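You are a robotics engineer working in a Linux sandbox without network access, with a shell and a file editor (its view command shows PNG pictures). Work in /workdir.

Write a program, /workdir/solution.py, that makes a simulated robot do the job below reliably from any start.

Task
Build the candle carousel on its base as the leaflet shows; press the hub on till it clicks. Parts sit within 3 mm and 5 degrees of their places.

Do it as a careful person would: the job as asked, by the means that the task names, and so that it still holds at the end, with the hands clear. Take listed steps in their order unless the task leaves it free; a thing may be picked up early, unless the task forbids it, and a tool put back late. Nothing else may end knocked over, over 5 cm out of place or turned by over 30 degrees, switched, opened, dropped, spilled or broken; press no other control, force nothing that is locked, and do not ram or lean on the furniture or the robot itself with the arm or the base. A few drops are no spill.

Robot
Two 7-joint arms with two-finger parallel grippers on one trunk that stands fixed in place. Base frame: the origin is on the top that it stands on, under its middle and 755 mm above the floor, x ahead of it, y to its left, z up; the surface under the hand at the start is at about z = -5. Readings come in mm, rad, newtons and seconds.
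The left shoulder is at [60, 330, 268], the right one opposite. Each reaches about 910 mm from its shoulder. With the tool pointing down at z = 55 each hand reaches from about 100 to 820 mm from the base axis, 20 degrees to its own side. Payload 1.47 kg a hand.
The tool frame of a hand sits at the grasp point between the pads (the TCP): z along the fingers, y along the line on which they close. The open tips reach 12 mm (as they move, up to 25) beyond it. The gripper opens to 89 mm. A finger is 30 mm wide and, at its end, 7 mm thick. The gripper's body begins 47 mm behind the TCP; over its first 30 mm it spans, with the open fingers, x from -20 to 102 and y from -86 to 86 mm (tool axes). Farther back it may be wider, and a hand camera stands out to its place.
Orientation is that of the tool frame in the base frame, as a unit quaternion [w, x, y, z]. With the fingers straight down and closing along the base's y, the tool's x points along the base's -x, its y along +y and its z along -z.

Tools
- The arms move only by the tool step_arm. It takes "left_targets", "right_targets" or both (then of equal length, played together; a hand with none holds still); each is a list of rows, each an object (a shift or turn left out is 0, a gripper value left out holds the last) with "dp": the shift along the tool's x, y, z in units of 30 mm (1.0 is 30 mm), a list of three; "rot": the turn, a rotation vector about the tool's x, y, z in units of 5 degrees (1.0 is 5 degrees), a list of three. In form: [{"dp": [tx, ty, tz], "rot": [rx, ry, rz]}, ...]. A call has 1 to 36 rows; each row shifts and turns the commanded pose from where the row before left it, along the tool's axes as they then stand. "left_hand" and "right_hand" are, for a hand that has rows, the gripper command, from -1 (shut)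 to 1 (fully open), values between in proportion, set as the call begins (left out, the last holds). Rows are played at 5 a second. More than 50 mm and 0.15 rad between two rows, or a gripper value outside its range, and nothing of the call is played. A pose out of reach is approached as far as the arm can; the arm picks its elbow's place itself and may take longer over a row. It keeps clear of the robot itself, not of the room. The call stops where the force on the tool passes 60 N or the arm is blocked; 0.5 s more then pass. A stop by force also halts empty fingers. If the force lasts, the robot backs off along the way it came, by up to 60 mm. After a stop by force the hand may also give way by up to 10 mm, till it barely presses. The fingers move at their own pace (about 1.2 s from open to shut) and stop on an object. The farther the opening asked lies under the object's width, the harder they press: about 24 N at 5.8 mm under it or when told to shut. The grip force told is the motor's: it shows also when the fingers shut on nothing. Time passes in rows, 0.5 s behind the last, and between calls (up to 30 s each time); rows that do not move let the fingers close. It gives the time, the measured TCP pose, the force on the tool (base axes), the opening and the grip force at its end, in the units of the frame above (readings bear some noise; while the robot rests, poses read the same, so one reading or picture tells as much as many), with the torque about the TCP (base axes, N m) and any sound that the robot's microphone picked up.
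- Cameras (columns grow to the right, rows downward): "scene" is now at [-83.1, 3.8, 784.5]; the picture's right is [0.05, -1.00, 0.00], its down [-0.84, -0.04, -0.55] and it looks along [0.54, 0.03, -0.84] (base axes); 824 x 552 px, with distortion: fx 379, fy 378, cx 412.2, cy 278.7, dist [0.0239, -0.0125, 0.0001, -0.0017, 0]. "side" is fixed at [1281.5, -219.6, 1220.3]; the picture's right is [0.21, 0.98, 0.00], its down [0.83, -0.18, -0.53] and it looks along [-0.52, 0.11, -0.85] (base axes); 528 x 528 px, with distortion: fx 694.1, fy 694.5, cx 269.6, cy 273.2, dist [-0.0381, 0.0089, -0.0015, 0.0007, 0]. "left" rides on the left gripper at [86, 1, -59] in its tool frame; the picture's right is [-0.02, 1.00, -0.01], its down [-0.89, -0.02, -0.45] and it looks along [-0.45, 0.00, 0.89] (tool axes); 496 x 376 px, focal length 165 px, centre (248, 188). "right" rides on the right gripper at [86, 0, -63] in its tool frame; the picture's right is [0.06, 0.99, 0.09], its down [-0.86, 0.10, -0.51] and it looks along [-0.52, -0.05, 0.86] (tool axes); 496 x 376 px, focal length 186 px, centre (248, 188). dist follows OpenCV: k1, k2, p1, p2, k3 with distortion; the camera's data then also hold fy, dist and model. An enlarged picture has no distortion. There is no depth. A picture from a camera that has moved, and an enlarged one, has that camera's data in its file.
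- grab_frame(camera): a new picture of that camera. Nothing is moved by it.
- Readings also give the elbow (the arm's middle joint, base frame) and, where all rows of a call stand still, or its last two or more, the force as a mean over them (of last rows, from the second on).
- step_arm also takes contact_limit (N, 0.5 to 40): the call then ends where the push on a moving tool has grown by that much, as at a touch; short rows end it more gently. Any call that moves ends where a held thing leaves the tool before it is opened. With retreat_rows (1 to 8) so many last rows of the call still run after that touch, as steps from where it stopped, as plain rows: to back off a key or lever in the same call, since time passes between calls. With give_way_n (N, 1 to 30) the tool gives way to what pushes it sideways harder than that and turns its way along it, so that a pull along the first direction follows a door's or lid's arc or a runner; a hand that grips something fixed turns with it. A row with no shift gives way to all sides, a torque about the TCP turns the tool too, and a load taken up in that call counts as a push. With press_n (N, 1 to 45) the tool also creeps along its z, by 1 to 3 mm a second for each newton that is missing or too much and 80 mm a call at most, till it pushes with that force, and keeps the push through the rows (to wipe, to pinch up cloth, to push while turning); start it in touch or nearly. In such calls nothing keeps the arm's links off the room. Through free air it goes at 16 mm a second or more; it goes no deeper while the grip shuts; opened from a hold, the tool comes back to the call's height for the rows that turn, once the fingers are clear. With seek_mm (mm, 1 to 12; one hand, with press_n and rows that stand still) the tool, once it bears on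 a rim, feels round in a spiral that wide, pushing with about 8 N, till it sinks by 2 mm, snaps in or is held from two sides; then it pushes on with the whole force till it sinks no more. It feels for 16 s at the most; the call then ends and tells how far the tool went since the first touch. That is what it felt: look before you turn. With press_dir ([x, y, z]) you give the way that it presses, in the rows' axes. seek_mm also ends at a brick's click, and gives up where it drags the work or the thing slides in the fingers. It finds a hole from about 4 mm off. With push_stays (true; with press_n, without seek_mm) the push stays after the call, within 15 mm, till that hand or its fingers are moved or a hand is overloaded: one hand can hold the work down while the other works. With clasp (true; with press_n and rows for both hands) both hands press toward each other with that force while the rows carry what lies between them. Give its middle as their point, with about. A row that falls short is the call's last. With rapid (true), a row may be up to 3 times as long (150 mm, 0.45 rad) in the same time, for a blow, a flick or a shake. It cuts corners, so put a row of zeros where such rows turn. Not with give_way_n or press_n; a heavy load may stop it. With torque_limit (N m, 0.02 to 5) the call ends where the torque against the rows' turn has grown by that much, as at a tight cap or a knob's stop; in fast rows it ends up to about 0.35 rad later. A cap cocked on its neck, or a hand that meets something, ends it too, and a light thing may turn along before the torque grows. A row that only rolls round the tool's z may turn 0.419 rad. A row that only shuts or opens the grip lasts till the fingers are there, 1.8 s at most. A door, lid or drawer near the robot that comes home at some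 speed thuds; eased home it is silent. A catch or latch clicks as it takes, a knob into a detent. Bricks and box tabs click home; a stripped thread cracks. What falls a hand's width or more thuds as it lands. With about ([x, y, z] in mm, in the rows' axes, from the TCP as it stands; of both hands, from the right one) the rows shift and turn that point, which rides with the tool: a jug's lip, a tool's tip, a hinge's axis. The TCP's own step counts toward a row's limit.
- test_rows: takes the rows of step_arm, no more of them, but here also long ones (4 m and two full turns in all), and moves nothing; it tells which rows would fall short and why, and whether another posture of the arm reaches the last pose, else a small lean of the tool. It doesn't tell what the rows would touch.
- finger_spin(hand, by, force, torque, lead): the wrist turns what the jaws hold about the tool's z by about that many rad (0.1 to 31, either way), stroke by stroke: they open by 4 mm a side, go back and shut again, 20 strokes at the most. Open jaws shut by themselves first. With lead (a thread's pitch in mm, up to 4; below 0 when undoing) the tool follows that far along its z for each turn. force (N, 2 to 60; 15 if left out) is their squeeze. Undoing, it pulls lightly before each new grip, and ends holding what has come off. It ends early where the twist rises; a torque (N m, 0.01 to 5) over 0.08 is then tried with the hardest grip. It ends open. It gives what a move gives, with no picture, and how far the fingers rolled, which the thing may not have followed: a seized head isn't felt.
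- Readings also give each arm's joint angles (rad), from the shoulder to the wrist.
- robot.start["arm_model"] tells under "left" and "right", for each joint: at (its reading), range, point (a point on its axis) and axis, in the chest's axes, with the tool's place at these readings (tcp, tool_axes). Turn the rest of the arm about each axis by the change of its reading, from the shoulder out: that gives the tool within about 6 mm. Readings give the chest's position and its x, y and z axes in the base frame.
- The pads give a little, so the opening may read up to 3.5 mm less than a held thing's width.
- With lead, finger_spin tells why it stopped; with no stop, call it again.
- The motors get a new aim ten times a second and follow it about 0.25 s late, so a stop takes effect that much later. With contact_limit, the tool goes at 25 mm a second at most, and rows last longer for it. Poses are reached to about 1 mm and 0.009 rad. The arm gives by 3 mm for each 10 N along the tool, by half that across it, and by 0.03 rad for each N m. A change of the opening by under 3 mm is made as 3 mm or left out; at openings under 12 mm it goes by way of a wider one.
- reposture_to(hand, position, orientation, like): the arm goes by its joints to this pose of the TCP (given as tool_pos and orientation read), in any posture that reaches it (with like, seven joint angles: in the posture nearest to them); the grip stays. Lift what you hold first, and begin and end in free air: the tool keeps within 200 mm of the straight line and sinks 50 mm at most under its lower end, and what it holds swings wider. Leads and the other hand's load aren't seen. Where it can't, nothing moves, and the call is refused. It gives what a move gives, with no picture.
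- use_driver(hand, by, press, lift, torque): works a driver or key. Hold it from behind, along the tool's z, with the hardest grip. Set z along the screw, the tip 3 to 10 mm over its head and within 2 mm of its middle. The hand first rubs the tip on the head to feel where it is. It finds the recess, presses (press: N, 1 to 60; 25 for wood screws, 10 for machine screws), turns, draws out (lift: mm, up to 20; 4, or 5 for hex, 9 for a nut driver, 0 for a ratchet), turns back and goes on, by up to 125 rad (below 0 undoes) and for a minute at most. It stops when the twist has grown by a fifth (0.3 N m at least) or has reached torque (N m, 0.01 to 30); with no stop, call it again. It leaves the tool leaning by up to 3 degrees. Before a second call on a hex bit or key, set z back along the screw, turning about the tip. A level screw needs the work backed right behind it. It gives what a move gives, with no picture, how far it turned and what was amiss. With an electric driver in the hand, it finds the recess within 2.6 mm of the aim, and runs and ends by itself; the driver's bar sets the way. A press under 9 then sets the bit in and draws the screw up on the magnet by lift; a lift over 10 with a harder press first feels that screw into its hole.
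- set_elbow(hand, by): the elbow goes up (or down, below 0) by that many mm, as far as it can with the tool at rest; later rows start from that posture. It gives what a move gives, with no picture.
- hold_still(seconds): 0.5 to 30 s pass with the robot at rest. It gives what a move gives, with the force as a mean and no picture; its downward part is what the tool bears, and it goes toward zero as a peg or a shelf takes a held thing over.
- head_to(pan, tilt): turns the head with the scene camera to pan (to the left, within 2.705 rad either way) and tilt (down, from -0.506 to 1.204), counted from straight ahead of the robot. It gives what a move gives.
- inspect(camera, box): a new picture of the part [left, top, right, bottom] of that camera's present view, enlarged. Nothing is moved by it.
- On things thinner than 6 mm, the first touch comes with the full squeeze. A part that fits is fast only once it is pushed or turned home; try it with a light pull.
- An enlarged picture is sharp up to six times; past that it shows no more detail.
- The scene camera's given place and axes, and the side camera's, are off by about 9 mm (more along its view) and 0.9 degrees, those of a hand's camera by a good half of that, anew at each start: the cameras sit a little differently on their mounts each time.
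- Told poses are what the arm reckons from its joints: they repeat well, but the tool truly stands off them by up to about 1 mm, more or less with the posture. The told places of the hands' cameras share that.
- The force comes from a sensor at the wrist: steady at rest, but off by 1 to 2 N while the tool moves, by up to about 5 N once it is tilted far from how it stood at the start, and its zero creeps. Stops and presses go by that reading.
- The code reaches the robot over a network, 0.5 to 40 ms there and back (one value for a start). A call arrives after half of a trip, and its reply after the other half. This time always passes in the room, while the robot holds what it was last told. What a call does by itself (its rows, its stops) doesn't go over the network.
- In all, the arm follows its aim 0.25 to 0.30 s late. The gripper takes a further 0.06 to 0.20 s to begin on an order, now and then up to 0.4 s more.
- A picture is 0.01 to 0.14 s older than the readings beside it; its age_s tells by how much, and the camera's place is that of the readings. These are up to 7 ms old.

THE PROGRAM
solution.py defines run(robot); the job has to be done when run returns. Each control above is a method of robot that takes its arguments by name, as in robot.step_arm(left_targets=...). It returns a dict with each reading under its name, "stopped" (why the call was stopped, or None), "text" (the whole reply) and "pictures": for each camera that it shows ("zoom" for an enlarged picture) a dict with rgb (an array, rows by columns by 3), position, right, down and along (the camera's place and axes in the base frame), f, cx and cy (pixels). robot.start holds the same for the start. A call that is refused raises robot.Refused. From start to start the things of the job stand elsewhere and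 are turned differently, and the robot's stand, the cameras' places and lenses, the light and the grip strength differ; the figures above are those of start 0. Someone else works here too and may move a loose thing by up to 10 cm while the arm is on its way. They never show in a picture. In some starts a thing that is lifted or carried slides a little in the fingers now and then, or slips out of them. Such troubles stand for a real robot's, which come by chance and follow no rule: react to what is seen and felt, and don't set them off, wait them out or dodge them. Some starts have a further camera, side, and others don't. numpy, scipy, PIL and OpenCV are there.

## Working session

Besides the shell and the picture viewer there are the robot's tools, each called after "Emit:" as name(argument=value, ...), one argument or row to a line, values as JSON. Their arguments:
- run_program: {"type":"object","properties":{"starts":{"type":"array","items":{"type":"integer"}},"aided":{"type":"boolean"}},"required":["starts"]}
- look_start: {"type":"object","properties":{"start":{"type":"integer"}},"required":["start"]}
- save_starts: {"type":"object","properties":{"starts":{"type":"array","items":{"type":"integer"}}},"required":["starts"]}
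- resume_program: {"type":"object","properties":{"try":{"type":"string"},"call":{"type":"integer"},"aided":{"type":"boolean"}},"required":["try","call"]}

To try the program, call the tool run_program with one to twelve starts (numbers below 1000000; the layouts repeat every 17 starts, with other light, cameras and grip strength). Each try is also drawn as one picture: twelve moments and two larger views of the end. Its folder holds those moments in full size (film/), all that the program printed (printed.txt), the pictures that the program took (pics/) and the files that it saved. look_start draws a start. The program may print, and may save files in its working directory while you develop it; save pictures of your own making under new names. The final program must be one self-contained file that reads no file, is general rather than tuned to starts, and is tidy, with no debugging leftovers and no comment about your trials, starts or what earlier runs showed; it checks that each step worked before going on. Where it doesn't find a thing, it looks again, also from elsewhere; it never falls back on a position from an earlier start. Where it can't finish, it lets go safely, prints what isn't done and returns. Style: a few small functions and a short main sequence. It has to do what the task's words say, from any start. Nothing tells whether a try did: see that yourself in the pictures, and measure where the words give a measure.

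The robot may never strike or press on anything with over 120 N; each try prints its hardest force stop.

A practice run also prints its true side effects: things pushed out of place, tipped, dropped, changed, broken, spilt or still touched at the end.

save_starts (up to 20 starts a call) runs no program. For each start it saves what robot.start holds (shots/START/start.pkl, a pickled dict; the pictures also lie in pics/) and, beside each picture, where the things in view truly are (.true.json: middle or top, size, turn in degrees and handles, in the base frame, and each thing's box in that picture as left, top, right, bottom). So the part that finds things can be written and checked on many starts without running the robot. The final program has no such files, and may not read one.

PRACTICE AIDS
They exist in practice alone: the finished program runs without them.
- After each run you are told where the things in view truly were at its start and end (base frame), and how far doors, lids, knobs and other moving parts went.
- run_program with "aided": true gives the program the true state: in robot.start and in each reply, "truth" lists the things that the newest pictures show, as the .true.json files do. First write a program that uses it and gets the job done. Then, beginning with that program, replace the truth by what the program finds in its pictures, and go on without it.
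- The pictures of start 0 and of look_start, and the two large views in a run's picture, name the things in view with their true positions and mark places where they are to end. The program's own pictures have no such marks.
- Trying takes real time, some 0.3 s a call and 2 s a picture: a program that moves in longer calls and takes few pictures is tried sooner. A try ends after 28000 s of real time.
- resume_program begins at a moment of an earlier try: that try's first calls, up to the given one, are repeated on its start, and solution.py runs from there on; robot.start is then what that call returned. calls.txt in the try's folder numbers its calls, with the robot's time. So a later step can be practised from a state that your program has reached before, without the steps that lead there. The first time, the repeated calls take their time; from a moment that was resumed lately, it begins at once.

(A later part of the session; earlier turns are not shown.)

Emit:
run_program(
  starts=[1,0,3],
)

```text
start 1: the program ran to its end; ended at 147 s after 91 calls; force stops 0; side effects: none; picture: runs/017_start1/film.png
truly, at the start (base frame, mm): carousel base middle [513.0, -173.0, 36.0], turned 81.0 degrees; carousel turntable middle [522.0, 174.0, 80.0], turned -180.0 degrees; carousel fir middle [542.0, -24.0, 48.0], turned 101.0 degrees; carousel snowman middle [502.0, 51.0, 43.0], turned -129.0 degrees; tealight middle [602.0, -1.0, 22.0], turned 107.0 degrees; carousel post middle [451.0, 10.0, 77.0], turned -43.0 degrees; tealight middle [618.0, 109.0, 22.0], turned -147.0 degrees; carousel post middle [461.0, 79.0, 77.0], turned 82.0 degrees; carousel beam middle [668.0, 40.0, 25.0], turned -101.0 degrees; carousel vane middle [595.0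, -383.0, 29.0], turned -98.0 degrees; carousel vane middle [506.0, -370.0, 29.0], turned -98.0 degrees; carousel vane middle [417.0, -356.0, 29.0], turned -98.0 degrees; carousel vane middle [574.0, -526.0, 29.0], turned -98.0 degrees; carousel vane middle [485.0, -513.0, 29.0], turned -98.0 degrees; carousel vane middle [396.0, -500.0, 29.0], turned -98.0 degrees; vane hub middle [702.0, 238.0, 37.0], turned 161.0 degrees
truly, at the end (base frame, mm): carousel base middle [513.0, -173.0, 36.0], turned 81.0 degrees; carousel turntable middle [513.0, -173.0, 112.0], turned 82.0 degrees; carousel fir middle [542.0, -24.0, 48.0], turned 101.0 degrees; carousel snowman middle [502.0, 51.0, 43.0], turned -129.0 degrees; tealight middle [602.0, -1.0, 22.0], turned 107.0 degrees; carousel post middle [451.0, 10.0, 77.0], turned -43.0 degrees; tealight middle [618.0, 109.0, 22.0], turned -147.0 degrees; carousel post middle [461.0, 79.0, 77.0], turned 82.0 degrees; carousel beam middle [668.0, 40.0, 25.0], turned -101.0 degrees; carousel vane middle [595.0, -383.0, 29.0], turned -98.0 degrees; carousel vane middle [506.0, -370.0, 29.0], turned -98.0 degrees; carousel vane middle [417.0, -356.0, 29.0], turned -98.0 degrees; carousel vane middle [574.0, -526.0, 29.0], turned -98.0 degrees; carousel vane middle [485.0, -513.0, 29.0], turned -98.0 degrees; carousel vane middle [396.0, -500.0, 29.0], turned -98.0 degrees; vane hub middle [702.0, 238.0, 37.0], turned 161.0 degrees
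[91] Traceback (most recent call last):
  File "solution.py", line 1789, in run
    try: _run(spy)
         ~~~~^^^^^
  File "solution.py", line 1677, in run
    build(shop)
    ~~~~~^^^^^^
  File "solution.py", line 1663, in build
    if next_move(shop):
       ~~~~~~~~~^^^^^^
  File "solution.py", line 1650, in next_move
    fit_part(shop, missing(shop)[0])
    ~~~~~~~~^^^^^^^^^^^^^^^^^^^^^^^^
  File "solution.py", line 1627, in fit_part
    insert(shop, plan.arm)
    ~~~~~~^^^^^^^^^^^^^^^^
  File "solution.py", line 1577, in insert
    if not confirm(shop, part, views):
           ~~~~~~~^^^^^^^^^^^^^^^^^^^
  File "solution.py", line 1774, in confirm
    r = _cf(shop, part, views)
  File "solution.py", line 1419, in confirm
    shop.built += [part] * sits
                  ~~~~~~~^~~~~~
TypeError: can't multiply sequence by non-int of type 'numpy.bool'

[91] END setbacks 0 real 167s cpu 31s sim 147.2

start 0: the program ran to its end; ended at 154 s after 93 calls; force stops 0; side effects: none; picture: runs/017_start0/film.png
truly, at the start (base frame, mm): carousel base middle [454.0, -78.0, 31.0], turned -59.0 degrees; carousel turntable middle [232.0, 214.0, 75.0], turned -160.0 degrees; carousel fir middle [386.0, 57.0, 48.0], turned 120.0 degrees; carousel snowman middle [351.0, 118.0, 43.0], turned 120.0 degrees; tealight middle [442.0, 150.0, 18.0], turned -94.0 degrees; carousel post middle [325.0, 22.0, 73.0], turned 120.0 degrees; tealight middle [374.0, 235.0, 18.0], turned 17.0 degrees; carousel post middle [290.0, 83.0, 73.0], turned 120.0 degrees; carousel beam middle [486.0, 179.0, 20.0], turned -60.0 degrees; carousel vane middle [683.0, -195.0, 25.0], turned -60.0 degrees; carousel vane middle [605.0, -240.0, 25.0], turned -60.0 degrees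; carousel vane middle [495.0, -276.0, 13.0], turned -15.0 degrees; carousel vane middle [780.0, -277.0, 15.0], turned 148.0 degrees; carousel vane middle [678.0, -365.0, 25.0], turned -60.0 degrees; carousel vane middle [600.0, -411.0, 25.0], turned -60.0 degrees; vane hub middle [400.0, 341.0, 32.0], turned -91.0 degrees
truly, at the end (base frame, mm): carousel base middle [454.0, -78.0, 31.0], turned -59.0 degrees; carousel turntable middle [454.0, -78.0, 107.0], turned 122.0 degrees; carousel fir middle [386.0, 57.0, 48.0], turned 120.0 degrees; carousel snowman middle [351.0, 118.0, 43.0], turned 120.0 degrees; tealight middle [442.0, 150.0, 18.0], turned -94.0 degrees; carousel post middle [325.0, 22.0, 73.0], turned 120.0 degrees; tealight middle [374.0, 235.0, 18.0], turned 17.0 degrees; carousel post middle [290.0, 83.0, 73.0], turned 120.0 degrees; carousel beam middle [486.0, 179.0, 20.0], turned -60.0 degrees; carousel vane middle [683.0, -195.0, 24.0], turned -60.0 degrees; carousel vane middle [605.0, -240.0, 24.0], turned -60.0 degrees; carousel vane middle [495.0, -276.0, 13.0], turned -15.0 degrees; carousel vane middle [780.0, -277.0, 15.0], turned 148.0 degrees; carousel vane middle [678.0, -365.0, 24.0], turned -60.0 degrees; carousel vane middle [600.0, -411.0, 24.0], turned -60.0 degrees; vane hub middle [400.0, 341.0, 32.0], turned -91.0 degrees
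[93] Traceback (most recent call last):
  File "solution.py", line 1789, in run
    try: _run(spy)
         ~~~~^^^^^
  File "solution.py", line 1677, in run
    build(shop)
    ~~~~~^^^^^^
  File "solution.py", line 1663, in build
    if next_move(shop):
       ~~~~~~~~~^^^^^^
  File "solution.py", line 1650, in next_move
    fit_part(shop, missing(shop)[0])
    ~~~~~~~~^^^^^^^^^^^^^^^^^^^^^^^^
  File "solution.py", line 1627, in fit_part
    insert(shop, plan.arm)
    ~~~~~~^^^^^^^^^^^^^^^^
  File "solution.py", line 1577, in insert
    if not confirm(shop, part, views):
           ~~~~~~~^^^^^^^^^^^^^^^^^^^
  File "solution.py", line 1774, in confirm
    r = _cf(shop, part, views)
  File "solution.py", line 1419, in confirm
    shop.built += [part] * sits
                  ~~~~~~~^~~~~~
TypeError: can't multiply sequence by non-int of type 'numpy.bool'

[93] END setbacks 0 real 178s cpu 38s sim 153.5

start 3: the program ran to its end; ended at 225 s after 154 calls; force stops 0; side effects: none; picture: runs/017_start3/film.png
truly, at the start (base frame, mm): carousel base middle [463.0, -73.0, 27.0], turned 131.0 degrees; carousel turntable middle [205.0, 141.0, 71.0], turned -133.0 degrees; carousel fir middle [338.0, 44.0, 44.0], turned -160.0 degrees; carousel snowman middle [367.0, 95.0, 15.0], turned 83.0 degrees; tealight middle [367.0, 127.0, 14.0], turned 177.0 degrees; carousel post middle [276.0, -28.0, 65.0], turned 109.0 degrees; tealight middle [331.0, 169.0, 14.0], turned -50.0 degrees; carousel post middle [231.0, 77.0, 65.0], turned 32.0 degrees; carousel beam middle [431.0, 184.0, 16.0], turned -59.0 degrees; carousel vane middle [673.0, -154.0, 20.0], turned -50.0 degrees; carousel vane middle [604.0, -211.0, 20.0], turned -50.0 degrees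; carousel vane middle [535.0, -269.0, 20.0], turned -50.0 degrees; carousel vane middle [766.0, -265.0, 20.0], turned -50.0 degrees; carousel vane middle [697.0, -323.0, 20.0], turned -50.0 degrees; carousel vane middle [628.0, -380.0, 20.0], turned -50.0 degrees; vane hub middle [309.0, 338.0, 28.0], turned 119.0 degrees
truly, at the end (base frame, mm): carousel base middle [463.0, -73.0, 27.0], turned 131.0 degrees; carousel turntable middle [205.0, 141.0, 71.0], turned -133.0 degrees; carousel fir middle [338.0, 44.0, 44.0], turned -160.0 degrees; carousel snowman middle [367.0, 95.0, 15.0], turned 83.0 degrees; tealight middle [367.0, 127.0, 14.0], turned 177.0 degrees; carousel post middle [276.0, -28.0, 65.0], turned 109.0 degrees; tealight middle [331.0, 169.0, 14.0], turned -50.0 degrees; carousel post middle [231.0, 77.0, 65.0], turned 32.0 degrees; carousel beam middle [431.0, 184.0, 16.0], turned -59.0 degrees; carousel vane middle [673.0, -154.0, 20.0], turned -50.0 degrees; carousel vane middle [604.0, -211.0, 20.0], turned -50.0 degrees; carousel vane middle [535.0, -269.0, 20.0], turned -50.0 degrees; carousel vane middle [766.0, -265.0, 20.0], turned -50.0 degrees; carousel vane middle [697.0, -323.0, 20.0], turned -50.0 degrees; carousel vane middle [628.0, -380.0, 20.0], turned -50.0 degrees; vane hub middle [309.0, 338.0, 28.0], turned 119.0 degrees
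Setback: no grip suits the turntable as it lies.
Setback: no grip suits the turntable as it lies.
Setback: no grip suits the turntable as it lies.
Setback: no grip suits the turntable as it lies.
Setback: no grip suits the turntable as it lies.
Setback: no grip suits the turntable as it lies.
Setback: no grip suits the turntable as it lies.
Setback: no grip suits the turntable as it lies.
Stopped: too many setbacks. Not built in: turntable, snowman, fir, tealight, tealight, post, post, beam, hub, vane, vane, vane, vane, vane, vane.
[154] END setbacks 8 real 249s cpu 59s sim 225.4
```

```bash
cd /workdir; wc -l dev/src/*.py; ls runs | tail -20
```

```text
  201 dev/src/a_geometry.py
   73 dev/src/b_parts.py
  215 dev/src/c_vision.py
  132 dev/src/d_search.py
  170 dev/src/e_arm.py
  113 dev/src/f_shop.py
  243 dev/src/g_find.py
  174 dev/src/h_plan.py
  361 dev/src/i_skills.py
 1682 total
012_start0
013_start0
014_start0
014_start1
014_start10
014_start11
014_start2
014_start3
014_start4
014_start5
014_start6
014_start7
014_start8
014_start9
015_start0
016_start1
017_start0
017_start1
017_start3
replay
```

```bash
cd /workdir/dev; cat src/a_geometry.py src/b_parts.py
```

```text
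"""Builds the candle carousel on its base, in the order of the leaflet.

Each part is a set of convex pieces. The same pieces are matched to the edges in the pictures and
serve to keep the hands clear. Lengths are in mm and poses are 4 x 4 matrices in the base frame.
"""
import collections
import functools
import itertools

import cv2
import numpy as np
from numpy.linalg import inv, norm
from scipy.spatial import ConvexHull
from scipy.spatial.transform import Rotation


class Setback(Exception):
    """A step did not work; it may be tried again."""


class Astray(Setback):
    """The carousel has been moved."""


class Hopeless(Exception):
    """A step cannot be done."""


# ---------------------------------------------------------------- poses

STILL = np.eye(4)


def pose_of(position, rotation=STILL[:3, :3]):
    pose = np.eye(4)
    pose[:3, :3], pose[:3, 3] = rotation, position
    return pose


def shift(x=0.0, y=0.0, z=0.0):
    return pose_of((x, y, z))


def turn(axis, degrees):
    i, j = {'x': (1, 2), 'y': (2, 0), 'z': (0, 1)}[axis]
    pose, angle = np.eye(4), np.radians(degrees)
    pose[i, i] = pose[j, j] = np.cos(angle)
    pose[j, i], pose[i, j] = np.sin(angle), -np.sin(angle)
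    return pose


def twist(step):
    """The pose for a shift and a rotation vector."""
    return pose_of(step[:3], Rotation.from_rotvec(step[3:]).as_matrix())


def rotation_vector(pose):
    return Rotation.from_matrix(pose[..., :3, :3]).as_rotvec()


def place_points(pose, points):
    """Points given in a pose, or in each of several, as seen from outside."""
    origin = pose[:3, 3] if pose.ndim == 2 else pose[..., None, :3, 3]
    return np.asarray(points) @ pose[..., :3, :3].swapaxes(-1, -2) + origin


def unit(vectors):
    return vectors / (norm(vectors, axis=-1, keepdims=True) + 1e-12)


def degrees_between(a, b):
    return np.degrees(np.arccos(np.clip(unit(a) @ unit(b), -1, 1)))


def heading(vector):
    return np.degrees(np.arctan2(vector[1], vector[0]))


def wrap(angle, period=360):
    return (angle + period / 2) % period - period / 2


def distance(a, b):
    return norm(a[:3, 3] - b[:3, 3])


def tilt_of(pose):
    return degrees_between(pose[:3, 2], STILL[:3, 2])


# ---------------------------------------------------------------- shapes

def box(x0, x1, y0, y1, z0, z1):
    return np.array(list(itertools.product((x0, x1), (y0, y1), (z0, z1))), float)


def lathe(*profile, x=0.0, y=0.0):
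    """Corners of a solid of revolution through the given (radius, height) pairs."""
    count = 4 * int(3 + 1.6 * np.sqrt(max(radius for radius, _ in profile)))
    angles = np.arange(count) * 2 * np.pi / count
    return np.vstack([np.c_[x + radius * np.cos(angles), y + radius * np.sin(angles), np.full(count, z)]
                      for radius, z in profile])


def spot(radius, z, x=0.0, y=0.0):
    """A round mark on a level face, such as the mouth of a hole."""
    return lathe((radius, z - 0.02), (radius, z + 0.02), x=x, y=y)


BEVELS = unit(np.array([way for way in itertools.product((-1, 0, 1), repeat=3) if any(way)]))


def hull_of(corners):
    """Bounding planes and true edges (two ends, two faces) of the convex hull."""
    hull = ConvexHull(corners)
    planes, face = np.unique(hull.equations.round(6) + 0.0, axis=0, return_inverse=True)
    edges = [(*np.delete(triangle, k), face[i], face[j]) for i, triangle in enumerate(hull.simplices)
             for k, j in enumerate(hull.neighbors[i]) if face[i] < face[j]]
    edges = np.array(edges)
    bevels = np.c_[BEVELS, -(corners @ BEVELS.T).max(0)]
    return np.vstack([planes, bevels]), corners[edges[:, :2]], edges[:, 2:]


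def along_edges(ends, step):
    """Evenly spread points on the edges, with the edge of each."""
    lengths = norm(ends[:, 1] - ends[:, 0], axis=1)
    passed = np.cumsum(lengths)
    marks = np.arange(step / 2, passed[-1], step)
    edge = np.searchsorted(passed, marks)
    share = ((passed[edge] - marks) / lengths[edge])[:, None]
    return ends[edge, 0] * share + ends[edge, 1] * (1 - share), edge


class Shape:
    """Convex pieces, each given as (colour, corners)."""

    def __init__(self, *pieces):
        planes, ends, faces = zip(*(hull_of(corners) for _, corners in pieces))
        self.first = np.cumsum([0] + [len(p) for p in planes[:-1]])
        self.planes, self.ends = np.vstack(planes), np.vstack(ends)
        self.faces = np.vstack([f + first for f, first in zip(faces, self.first)])
        self.piece = np.repeat(np.arange(len(pieces)), [len(e) for e in ends])
        self.colours = np.array([colour for colour, _ in pieces])
        self.corners = np.vstack([corners for _, corners in pieces])
        self.middle = (self.corners.min(0) + self.corners.max(0)) / 2
        self.radius = norm(self.corners - self.middle, axis=1).max()

    def skin(self):
        points = np.vstack([self.corners, along_edges(self.ends, 2.0)[0]])
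        return points[np.unique((points * 6 / self.radius).round(), axis=0, return_index=True)[1]]

    def heights(self, points):
        return points @ self.planes[:, :3].T + self.planes[:, 3]

    def gaps(self, points):
        """How far each point is at least from the shape; below zero inside it."""
        return np.maximum.reduceat(self.heights(points), self.first, axis=1).min(1)

    def crossed(self, eye, points, beyond=1.0):
        """For each point and piece: does the line of sight pass through the piece?"""
        at_eye = self.heights(eye) + 0.3
        slope = self.heights(points) + 0.3 - at_eye + 1e-9
        meet = -at_eye / slope
        enter = np.maximum.reduceat(np.where(slope < 0, meet, 0), self.first, axis=1)
        leave = np.minimum.reduceat(np.where(slope > 0, meet, beyond), self.first, axis=1)
        return enter < np.minimum(leave, beyond)

    def outline(self, eye, step):
        """Points of the visible outline, with their outward directions and colours."""
        facing = self.heights(eye) > 0
        rim = np.flatnonzero(facing[self.faces[:, 0]] != facing[self.faces[:, 1]])
        points, edge = along_edges(self.ends[rim], step)
        edge = rim[edge]
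        outward = unit(np.cross(self.ends[edge, 1] - self.ends[edge, 0], points - eye))
        bisector = self.planes[self.faces[edge], :3].sum(1)
        outward *= np.sign((outward * bisector).sum(1))[:, None]
        colours = self.colours[self.piece[edge]]
        blends = self.crossed(eye, points + outward, 9.0) & (colours[:, None] == self.colours)
        seen = ~self.crossed(eye, points).any(1) & ~blends.any(1)
        return points[seen], outward[seen], colours[seen]


class Balls:
    """A part of the robot, as a cluster of balls."""

    def __init__(self, centres, radii):
        self.centres, self.radii = centres, radii

    def hides(self, eye, points):
        apart = norm(self.centres - eye, axis=1) > self.radii + 10
        centres, radii = self.centres[apart] - eye, self.radii[apart]
        ahead = unit(points - eye) @ centres.T
        nearest = np.clip(ahead, 0, norm(points - eye, axis=1)[:, None])
        return ((centres ** 2).sum(1) - 2 * nearest * ahead + nearest ** 2 < radii ** 2).any(1)


def string_of_balls(start, end, radius, pitch=0.8):
    """Rows of centre and radius."""
    count = 1 + int(np.ceil(norm(np.subtract(end, start)) / radius / pitch))
    return np.c_[np.linspace(start, end, count), np.full(count, radius)]


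def vane_blade():
    half = [(38, 8), (92, 26), (100, 18)]
    flat = [(x, side * y, z) for x, y in half for side in (-1, 1) for z in (-1.25, 1.25)]
    return place_points(shift(z=6) @ turn('x', 30), flat)


def easel_rib(y):
    return np.array([(x, y + side, z) for x, z in ((88, 3), (-69, 3), (-17, 190)) for side in (-1.5, 1.5)])


MAT_THICKNESS = 12
SHAPES = {
    'base': Shape(('brown', lathe((98, 8), (100, 10), (100, 28), (98, 30))),
                  ('brass', lathe((16, 30), (16, 32.5))),
                  ('brass', lathe((4, 32.5), (4, 47), (3, 48))),
                  *[('hole', spot(4.8, 30, x=x)) for x in (-70, 70)],
                  *[('hole', spot(19.8, 30, y=y)) for y in (-74.2, 74.2)]),
    'turntable': Shape(('white', lathe((49.3, 0), (50, 0.7), (50, 11.3), (49.3, 12))),
                       ('wood', lathe((9, 12), (9, 89))),
                       ('brass', lathe((4, 89), (4, 135), (3, 136))),
                       ('hole', spot(4.8, 12, x=34))),
    'snowman': Shape(('wood', lathe((3.8, 0), (4.5, 0.7), (4.5, 11))),
                     ('white', lathe((8, 11), (11.7, 14.5), (13.5, 20), (13.5, 23), (12, 28), (8.3, 32))),
                     ('white', lathe((8, 32), (10, 38), (10.4, 42), (9.5, 46), (7.5, 49))),
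                     ('black', lathe((10.3, 49), (10.3, 51.5))),
                     ('black', lathe((7, 51.5), (7, 63)))),
    'fir': Shape(('wood', lathe((3.8, 0), (4.5, 0.7), (4.5, 11))),
                 ('brown', lathe((10.5, 11), (10.5, 23))),
                 ('green', lathe((14, 23), (7, 39))),
                 ('green', lathe((12, 39), (5.7, 54))),
                 ('green', lathe((9, 54), (0.4, 73)))),
    'tealight': Shape(('metal', lathe((18.3, 0), (19, 0.7), (19, 21.5))), ('white', spot(18.7, 21.5))),
    'post': Shape(('wood', lathe((3.8, 0), (4.5, 0.7), (4.5, 12))),
                  ('red', lathe((7.3, 12), (8, 12.7), (8, 111.3), (7.3, 112))),
                  ('wood', lathe((4.5, 112), (4.5, 123.3), (3.8, 124)))),
    'beam': Shape(('brown', box(-85, 85, -12, 12, 0, 12)),
                  *[('hole', spot(5.15 if x else 4.5, z, x=x)) for x in (-70, 0, 70) for z in (0, 12)]),
    'hub': Shape(('red', lathe((36.3, 0), (37, 0.7), (37, 15.3), (36.3, 16))),
                 ('brass', lathe((8.5, 16), (8.5, 36), (0.6, 50))),
                 *[('hole', place_points(turn('z', angle), box(19.3, 30.7, -3.7, 3.7, z - 0.02, z + 0.02)))
                   for angle in range(0, 360, 60) for z in (0, 16)]),
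    'vane': Shape(('wood', box(-7, 40, -5.9, 5.9, 0, 11.8)), ('wood', vane_blade()),
                  ('wood', box(-5.4, 5.4, -3.4, 3.4, -14, 0))),
    'holder': Shape(('grey', box(-14, 14, -14, 14, 0, 16)), ('hole', spot(5, 16))),
    'mat': Shape(('mat', box(-450, 450, -140, 140, -MAT_THICKNESS, 0))),
    'easel': Shape(('card', place_points(shift(96) @ turn('y', -30), box(-4, 0, -213, 213, 2, 299))),
                   ('card', box(-98, 96, -210, 210, 0, 3)), *[('card', easel_rib(y)) for y in (-138, 138)]),
}

# The ways each kind lies on a level top and propped on something, as (pitch, roll).
RESTS = {'turntable': [(0, 0), (110, 0)], 'snowman': [(0, 0), (96, 0)], 'fir': [(0, 0), (97, 0)],
         'tealight': [(0, 0), (90, 0), (180, 0)], 'post': [(0, 0), (90, 0)], 'beam': [(0, 0), (0, 90)],
         'hub': [(0, 0), (137, 0)], 'vane': [(11, -30), (0, -58), (-8, -79), (-10, 90), (0, 134), (0, 163)]}
PROPPED = {'tealight': [(35, 0)], 'hub': [(90, 0)], 'vane': [(3, 0), (0, -20)]}
# The turn about its axis after which a kind looks the same; 0 for the round ones.
PERIODS = {'base': 180, 'mat': 180, 'beam': 180, 'hub': 60, 'holder': 90, 'snowman': 0, 'fir': 0,
           'tealight': 0, 'post': 0}

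# The steps of the leaflet: the kind of part, what takes it, and its seats there.
LEAFLET = [('turntable', 'base', [shift(z=32.5)]),
           ('snowman', 'turntable', [shift(34, 0, 1)]),
           ('fir', 'turntable', [shift(-34, 0, 1)]),
           ('tealight', 'base', [shift(0, y, 18) for y in (-74.2, 74.2)]),
           ('post', 'base', [shift(x, 0, 18) for x in (-70, 70)]),
           ('beam', 'base', [shift(z=130)]),
           ('hub', 'turntable', [shift(z=120.5)]),
           ('vane', 'hub', [turn('z', angle) @ shift(25, 0, 16) for angle in range(0, 360, 60)])]
PARTS = {kind: len(seats) for kind, _, seats in LEAFLET}
ROTOR = 'turntable', 'snowman', 'fir', 'hub', 'vane'
# How far above its seat each kind begins to enter.
ENTRIES = {'turntable': 16, 'snowman': 11, 'fir': 11, 'tealight': 12, 'post': 12, 'beam': 39, 'hub': 16, 'vane': 14}
```

```bash
cd /workdir/dev; cat src/c_vision.py src/d_search.py
```

```text
# ---------------------------------------------------------------- pictures

class Thing:
    """Something in the room, as far as it is known."""

    def __init__(self, kind, pose, shape=None):
        self.kind, self.pose, self.shape = kind, pose, shape or SHAPES[kind]
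        self.score, self.failures, self.parent, self.seat = 0.0, 0, None, None

    def copy(self, pose=None):
        return Thing(self.kind, self.pose if pose is None else pose, self.shape)

    @property
    def middle(self):
        return place_points(self.pose, self.shape.middle)

    def local(self, points):
        return (points - self.pose[:3, 3]) @ self.pose[:3, :3]

    def hides(self, eye, points):
        rays = points - eye
        share = np.clip((rays @ (self.middle - eye)) / (rays ** 2).sum(1), 0, 1)
        hidden = norm(eye + share[:, None] * rays - self.middle, axis=1) < self.shape.radius
        if hidden.any():
            hidden[hidden] = self.shape.crossed(self.local(eye), self.local(points[hidden])).any(1)
        return hidden


ANY = -999, 999
COLOURS = {  # ranges of hue (degrees), saturation and brightness
    'brown': ((14, 44), (0.42, 1), (0.12, 0.78)), 'brass': ((-5, 50), (0.6, 1), (0.2, 1)),
    'wood': ((22, 52), (0.27, 0.82), (0.3, 1)), 'red': ((-20, 21), (0.5, 1), (0.22, 1)),
    'green': ((100, 145), (0.52, 1), (0.14, 0.65)), 'mat': ((100, 165), (0.2, 0.8), (0.1, 0.6)),
    'white': (ANY, (0, 0.28), (0.3, 1)), 'grey': (ANY, (0, 0.34), (0.12, 0.85)),
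    'black': (ANY, (0, 0.5), (0, 0.3)), 'card': (ANY, (0, 0.36), (0.25, 1)),
}


def likeness(rgb, colour):
    """How well each pixel suits the colour, from 0 to 1."""
    hue, saturation, brightness = cv2.split(cv2.cvtColor(rgb / np.float32(255), cv2.COLOR_RGB2HSV))
    result = 1.0
    for value, (low, high), fade in zip((wrap(hue - 120) + 120, saturation, brightness), COLOURS[colour],
                                        (12, 0.1, 0.1)):
        result = result * np.clip(1 + np.minimum(value - low, high - value) / fade, 0, 1)
    return result


def edge_value(step, inner=None, outer=None):
    """What an edge counts for, given how well its two sides suit the colour expected inside."""
    value = step ** 2 / (step ** 2 + 14 ** 2)
    return value if inner is None else value * (0.12 + 0.88 * inner) * (1 - 0.35 * outer)


def sample(image, pixels):
    return cv2.remap(image, pixels.astype(np.float32), None, cv2.INTER_LINEAR, borderMode=cv2.BORDER_REPLICATE)


class View:
    """A picture with its camera, and the parts of the robot that stand before it."""

    def __init__(self, rgb, pose, focal, centre, blockers=()):
        self.rgb, self.pose, self.focal, self.centre = rgb, pose, focal, np.array(centre)
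        self.blockers = list(blockers)
        self.size = np.array(rgb.shape[1::-1])
        self.levels = {}

    @property
    def eye(self):
        return self.pose[:3, 3]

    def project(self, points):
        seen = (points - self.eye) @ self.pose[:3, :3]
        return self.centre + self.focal * seen[..., :2] / np.maximum(seen[..., 2:], 1)

    def shows(self, points, border=3):
        pixels = self.project(points)
        return ((pixels > border) & (pixels < self.size - 1 - border)).all(-1)

    def level(self, blur):
        """The blurred picture and its edge tensor, scaled to read the height of a step."""
        if blur not in self.levels:
            smooth = cv2.GaussianBlur(self.rgb.astype(np.float32), (0, 0), blur)
            gain = np.hypot(blur, 1.0) * 0.31
            dx, dy = cv2.Sobel(smooth, -1, 1, 0, scale=gain), cv2.Sobel(smooth, -1, 0, 1, scale=gain)
            self.levels[blur] = smooth, np.dstack([(dx * dx - dy * dy).sum(2), 2 * (dx * dy).sum(2)])
        return self.levels[blur]


def view_of(picture, mount=STILL, blockers=()):
    axes = Rotation.from_matrix(np.c_[picture['right'], picture['down'], picture['along']]).as_matrix()
    centre = picture['cx'] - 0.5, picture['cy'] - 0.5
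    return View(picture['rgb'], pose_of(picture['position'], axes) @ mount, picture['f'], centre, blockers)


def floor_grid(floor, low, high, pixel):
    x, y = np.meshgrid(np.arange(low[0], high[0], pixel), np.arange(high[1], low[1], -pixel))
    return np.dstack([x, y, np.full(x.shape, floor)])


def from_above(views, floor, low, high, pixel):
    """Pictures from one camera place, redrawn as one that looks straight down on the floor."""
    eye, ground = views[0].eye, floor_grid(floor, low, high, pixel)
    rgb, best = np.zeros(ground.shape, np.uint8), np.full(ground.shape[:2], -np.inf)
    for view in views:
        pixels = view.project(ground)
        inside = np.minimum(np.minimum(pixels, view.size - pixels).min(2), 3) + view.focal * 1e-4
        blur = 0.4 * pixel * view.focal / norm(np.r_[(low + high) / 2, floor] - eye)
        better = inside > best
        rgb[better], best[better] = sample(cv2.GaussianBlur(view.rgb, (0, 0), blur), pixels)[better], inside[better]
    centre = (eye[0] - low[0]) / pixel, (high[1] - eye[1]) / pixel
    return View(rgb, pose_of(eye) @ turn('x', 180), (eye[2] - floor) / pixel, centre, views[0].blockers)


# ---------------------------------------------------------------- matching shapes to edges

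BLURS = 0.8, 1.5, 3.0


class Match:
    """The edges of a view that lie across the outline of a thing, up to reach (mm) from it."""

    def __init__(self, thing, view, reach, others):
        step = max(thing.shape.radius / 40, 1.0, 2 * norm(thing.middle - view.eye) / view.focal)
        points, outward, colours = thing.shape.outline(thing.local(view.eye), step)
        points, outward = place_points(thing.pose, points), outward @ thing.pose[:3, :3].T
        seen = view.shows(points)
        for other in [*others, *view.blockers]:
            if other is not thing:
                seen[seen] = ~other.hides(view.eye, points[seen])
        self.share = seen.mean() if len(seen) else 0.0
        self.view, self.points, self.colours = view, points[seen], colours[seen]
        self.normals = unit(outward[seen] @ view.pose[:3, :2])
        depth = np.median((self.points - view.eye) @ view.pose[:3, 2]) if seen.any() else np.inf
        self.spread = max(0.8, reach * view.focal / depth / 2)
        self.offsets = np.linspace(-3, 3, 33) * self.spread
        self.strength = self.edges() if seen.any() else np.zeros((0, len(self.offsets)))

    def edges(self):
        blur = min(BLURS, key=lambda value: abs(value - self.spread / 4))
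        smooth, tensor = self.view.level(blur)
        normals = self.normals[:, None]
        pixels = self.view.project(self.points)[:, None] + self.offsets[:, None] * normals
        doubled = np.dstack([normals[..., 0] ** 2 - normals[..., 1] ** 2, 2 * normals[..., 0] * normals[..., 1]])
        step = np.sqrt(np.maximum((sample(tensor, pixels) * doubled).sum(2), 0))
        peak = np.zeros(step.shape, bool)
        peak[:, 1:-1] = (step[:, 1:-1] > step[:, :-2]) & (step[:, 1:-1] >= step[:, 2:])
        inner, outer = (sample(smooth, pixels + side * (1 + 1.5 * blur) * normals) for side in (-1, 1))
        for colour in set(self.colours):
            rows = self.colours == colour
            sides = [likeness(side[rows], colour) for side in (inner, outer) if colour in COLOURS]
            step[rows] = edge_value(step[rows], *sides)
        return step * peak

    def pull(self, moved):
        """For outline points moved by so many pixels: how far to their edges, and how surely."""
        weights = self.strength * np.exp(-0.5 * ((self.offsets - moved[:, None]) / self.spread) ** 2)
        sure = weights.max(1, initial=0)
        weights = weights ** 2
        return (weights @ self.offsets) / (weights.sum(1) + 1e-12) - moved, sure

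    def support(self):
        """How much of the outline lies on edges, less what a wrong outline would find by chance."""
        return (self.pull(np.zeros(len(self.points)))[1] - 0.3).sum()

    def slopes(self, frame):
        """How the outline moves in the picture with a small twist in the given frame."""
        view = self.view
        seen = (self.points - view.eye) @ view.pose[:3, :3]
        lean = (self.normals * seen[:, :2]).sum(1) / seen[:, 2]
        across = (np.c_[self.normals, -lean] * view.focal / seen[:, 2:]) @ view.pose[:3, :3].T
        return np.c_[across @ frame[:3, :3], np.cross(self.points - frame[:3, 3], across) @ frame[:3, :3]]


def leeway(mm, degrees):
    """Expected errors of a pose, for three shifts and three turns."""
    return np.maximum(np.r_[np.broadcast_to(mm, 3), np.radians(np.broadcast_to(degrees, 3))], 1e-5)


def fit(things, views, errors, reach, others=(), frame=None, mount_errors=leeway(0, 0)):
    """Moves the things as one body till their outlines lie on the edges of the views.

    With mount_errors the cameras are corrected too, all alike; that correction is returned.
    """
    frame = pose_of(things[0].middle) if frame is None else frame
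    scale, total = np.r_[errors, mount_errors], np.zeros(12)
    poses, cameras = [thing.pose for thing in things], [view.pose for view in views]
    for factor in 0.6 ** np.arange(max(3, 1 + int(np.log(reach / 0.3) / 0.51))):
        matches = [Match(thing, view, reach * factor, [*things, *others]) for view in views for thing in things]
        slopes = [np.c_[match.slopes(frame), -match.slopes(match.view.pose)] * scale for match in matches]
        step = np.zeros(12)
        for _ in range(4):
            normal, right = np.eye(12), -(total + step)
            for match, slope in zip(matches, slopes):
                way, sure = match.pull(slope @ step)
                weighted = slope.T * sure / (2 * match.spread) ** 2
                normal, right = normal + weighted @ slope, right + weighted @ way
            step += np.linalg.solve(normal, right)
        total += step
        motion, mount = frame @ twist((total * scale)[:6]) @ inv(frame), twist((total * scale)[6:])
        for thing, pose in zip(things, poses):
            thing.pose = motion @ pose
        for view, pose in zip(views, cameras):
            view.pose = pose @ mount
    return mount


def agreement(thing, views, others=(), reach=0.8):
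    """How well the views bear out the thing, from 0 to 1."""
    matches = [Match(thing, view, reach, others) for view in views]
    sure = np.concatenate([match.pull(np.zeros(len(match.points)))[1] for match in matches])
    share = max(match.share for match in matches)
    return sure.mean() * min(1.0, share / 0.4) if len(sure) else 0.0


# ---------------------------------------------------------------- searching a picture

DIRECTIONS = 16


class Chart:
    """A view from above, with maps of where it shows edges that the known things do not account for."""

    def __init__(self, views, floor, low, high, known=(), slack=3.0):
        self.floor, self.low, self.high, self.slack = floor, np.array(low, float), np.array(high, float), slack
        self.view = view = from_above(views, floor, self.low, self.high, slack / 2)
        ground = floor_grid(floor, self.low, self.high, 2 * slack)
        points = ground.reshape(-1, 3)
        shown = np.any([source.shows(points) for source in views], 0)
        for screen in [*view.blockers, *(thing for thing in known if thing.kind == 'easel')]:
            shown[shown] = ~screen.hides(view.eye, points[shown])
        self.open = cv2.resize(shown.reshape(ground.shape[:2]).astype(np.uint8), view.size)
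        for thing in known:
            if thing.kind != 'easel':
                blot_out(self.open, view.project(Match(thing, view, 1, known).points), 2)
        self.maps = {}

    def edge_maps(self, colour):
        if colour not in self.maps:
            smooth, tensor = self.view.level(BLURS[0])
            suits = likeness(smooth, colour) if colour in COLOURS else None
            layers = []
            for angle in np.arange(DIRECTIONS) * 2 * np.pi / DIRECTIONS:
                step = np.sqrt(np.maximum(tensor @ np.float32([np.cos(2 * angle), np.sin(2 * angle)]), 0))
                sides = [cv2.warpAffine(suits, np.c_[np.eye(2), [way * np.cos(angle), way * np.sin(angle)]],
                                        self.view.size) for way in (1.6, -1.6) if suits is not None]
                near = cv2.dilate(edge_value(step, *sides) * self.open, np.ones((3, 3), np.uint8))
                layers.append(np.pad(cv2.blur(near, (3, 3))[1:-1, 1:-1] * 255, 1).astype(np.uint8))
            self.maps[colour] = np.array(layers)
        return self.maps[colour]

    def scores(self, kind, rest, xs, ys):
        """How well the outline of the kind, lying so, meets the edges at each grid point."""
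        view, rest = self.view, shift(z=self.floor) @ rest
        eye = place_points(inv(shift(xs.mean(), ys.mean()) @ rest), view.eye)
        points, outward, colours = rough_outline(kind, *np.round(6 * unit(eye - SHAPES[kind].middle)))
        points, outward = place_points(rest, points), outward @ rest[:3, :3].T
        scale = view.focal / np.maximum(view.eye[2] - points[:, 2:], 20)
        columns = view.centre[0] + scale * (points[:, :1] + xs - view.eye[0])
        rows = view.centre[1] - scale * (points[:, 1:2] + ys - view.eye[1])
        columns, rows = (np.clip(a + 0.5, 0, n - 1).astype(np.int32) for a, n in zip((columns, rows), view.size))
        layer = np.round(np.arctan2(-outward[:, 1], outward[:, 0]) * DIRECTIONS / 2 / np.pi).astype(np.int32)
        rows = (layer[:, None] % DIRECTIONS * view.size[1] + rows) * view.size[0]
        total = sum(self.edge_maps(colour).take(rows[colours == colour, None, :] + columns[colours == colour, :, None])
                    .sum(0, np.uint16) for colour in set(colours))
        return total / (255 * len(points))

    def search(self, kind, count, within):
        """The likeliest poses of the kind in the squares whose middles are within bounds."""
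        step, found = self.slack, []
        side = min(50 * step, (self.view.eye[2] - self.floor) / 3)
        for x, y in itertools.product(*(np.arange(a, b, side) for a, b in zip(self.low, self.high))):
            if not within(np.array([x + side / 2, y + side / 2, self.floor]), 0.7 * side):
                continue
            xs, ys = x + np.arange(0, side, step), y + np.arange(0, side, step)
            for ways in rest_poses(kind, self.slack):
                scores = np.array([self.scores(kind, way, xs, ys) for way in ways])
                best = scores.max(0)
                for i, j in zip(*np.nonzero((best == cv2.dilate(best, np.ones((9, 9)))) & (best > 0.2))):
                    found.append((best[i, j], shift(xs[i], ys[j], self.floor) @ ways[scores[:, i, j].argmax()]))
        return [Thing(kind, pose) for _, pose in sorted(found, key=lambda item: -item[0])[:count]]


def blot_out(mask, pixels, radius):
    for pixel in pixels.round().astype(int):
        cv2.circle(mask, pixel.tolist(), radius, 0, -1)


def near(centre, reach):
    return lambda point, spare: norm((point - centre)[:2]) < reach + spare


@functools.cache
def rough_outline(kind, *direction):
    shape = SHAPES[kind]
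    eye = shape.middle + unit(np.array(direction) + 0.01) * (500 + shape.radius)
    outline = shape.outline(eye, shape.radius / 40)
    chosen = np.linspace(0, len(outline[0]) - 1, 48).astype(int)
    return [values[chosen] for values in outline]


def resting(kind, pitch, roll):
    """The pose of the kind lying so on the level z = 0, with its middle over the origin."""
    shape, rest = SHAPES[kind], turn('y', pitch) @ turn('x', roll)
    x, y, _ = place_points(rest, shape.middle)
    return shift(-x, -y, -place_points(rest, shape.corners)[:, 2].min()) @ rest


@functools.cache
def rest_poses(kind, slack):
    """For each way the kind can lie, its poses all round."""
    step = min(30, np.degrees(3 * slack / SHAPES[kind].radius))
    return [[turn('z', yaw) @ resting(kind, pitch, roll)
             for yaw in np.arange(0, (360 if pitch % 180 else PERIODS.get(kind, 360)) + 0.1, step)]
            for pitch, roll in RESTS.get(kind, [(0, 0)]) + PROPPED.get(kind, [])]


def settle(thing, views, others, reach=5):
    """Fits a thing that rests on something. Only a vane leans freely; the rest mostly stand or lie."""
    lean = 12 if thing.kind == 'vane' else 5 if tilt_of(thing.pose) > 10 else 1 if thing.kind in PARTS else 0
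    fit([thing], views, leeway((reach, reach, 0.8 * reach), (lean, lean, 15)), reach, others)
    if PERIODS.get(thing.kind) == 0:
        axis = thing.pose[:3, 2]
        thing.pose = pose_of(thing.pose[:3, 3]) @ turn('z', heading(axis)) @ turn('y', tilt_of(thing.pose))
    thing.score = agreement(thing, views, others)
    return thing.score


def pick_out(candidates, view, others, least):
    """The candidates that the view bears out, the best first; no edge counts for two things."""
    def pixels_of(thing):
        return view.project(Match(thing, view, 1, others).points)

    unclaimed, chosen = np.ones(view.rgb.shape[:2], np.uint8), []
    for thing in others:
        if thing.kind in PARTS or thing.kind == 'holder':
            blot_out(unclaimed, pixels_of(thing), 2)
    for thing in sorted(candidates, key=lambda candidate: -settle(candidate, [view], others)):
        if thing.score > least:
            pixels = pixels_of(thing)
            thing.score *= unclaimed[tuple(pixels.round().astype(int).T[::-1])].mean()
        if thing.score > least:
            chosen.append(thing)
            blot_out(unclaimed, pixels, 2)
    return sorted(chosen, key=lambda thing: -thing.score)
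```

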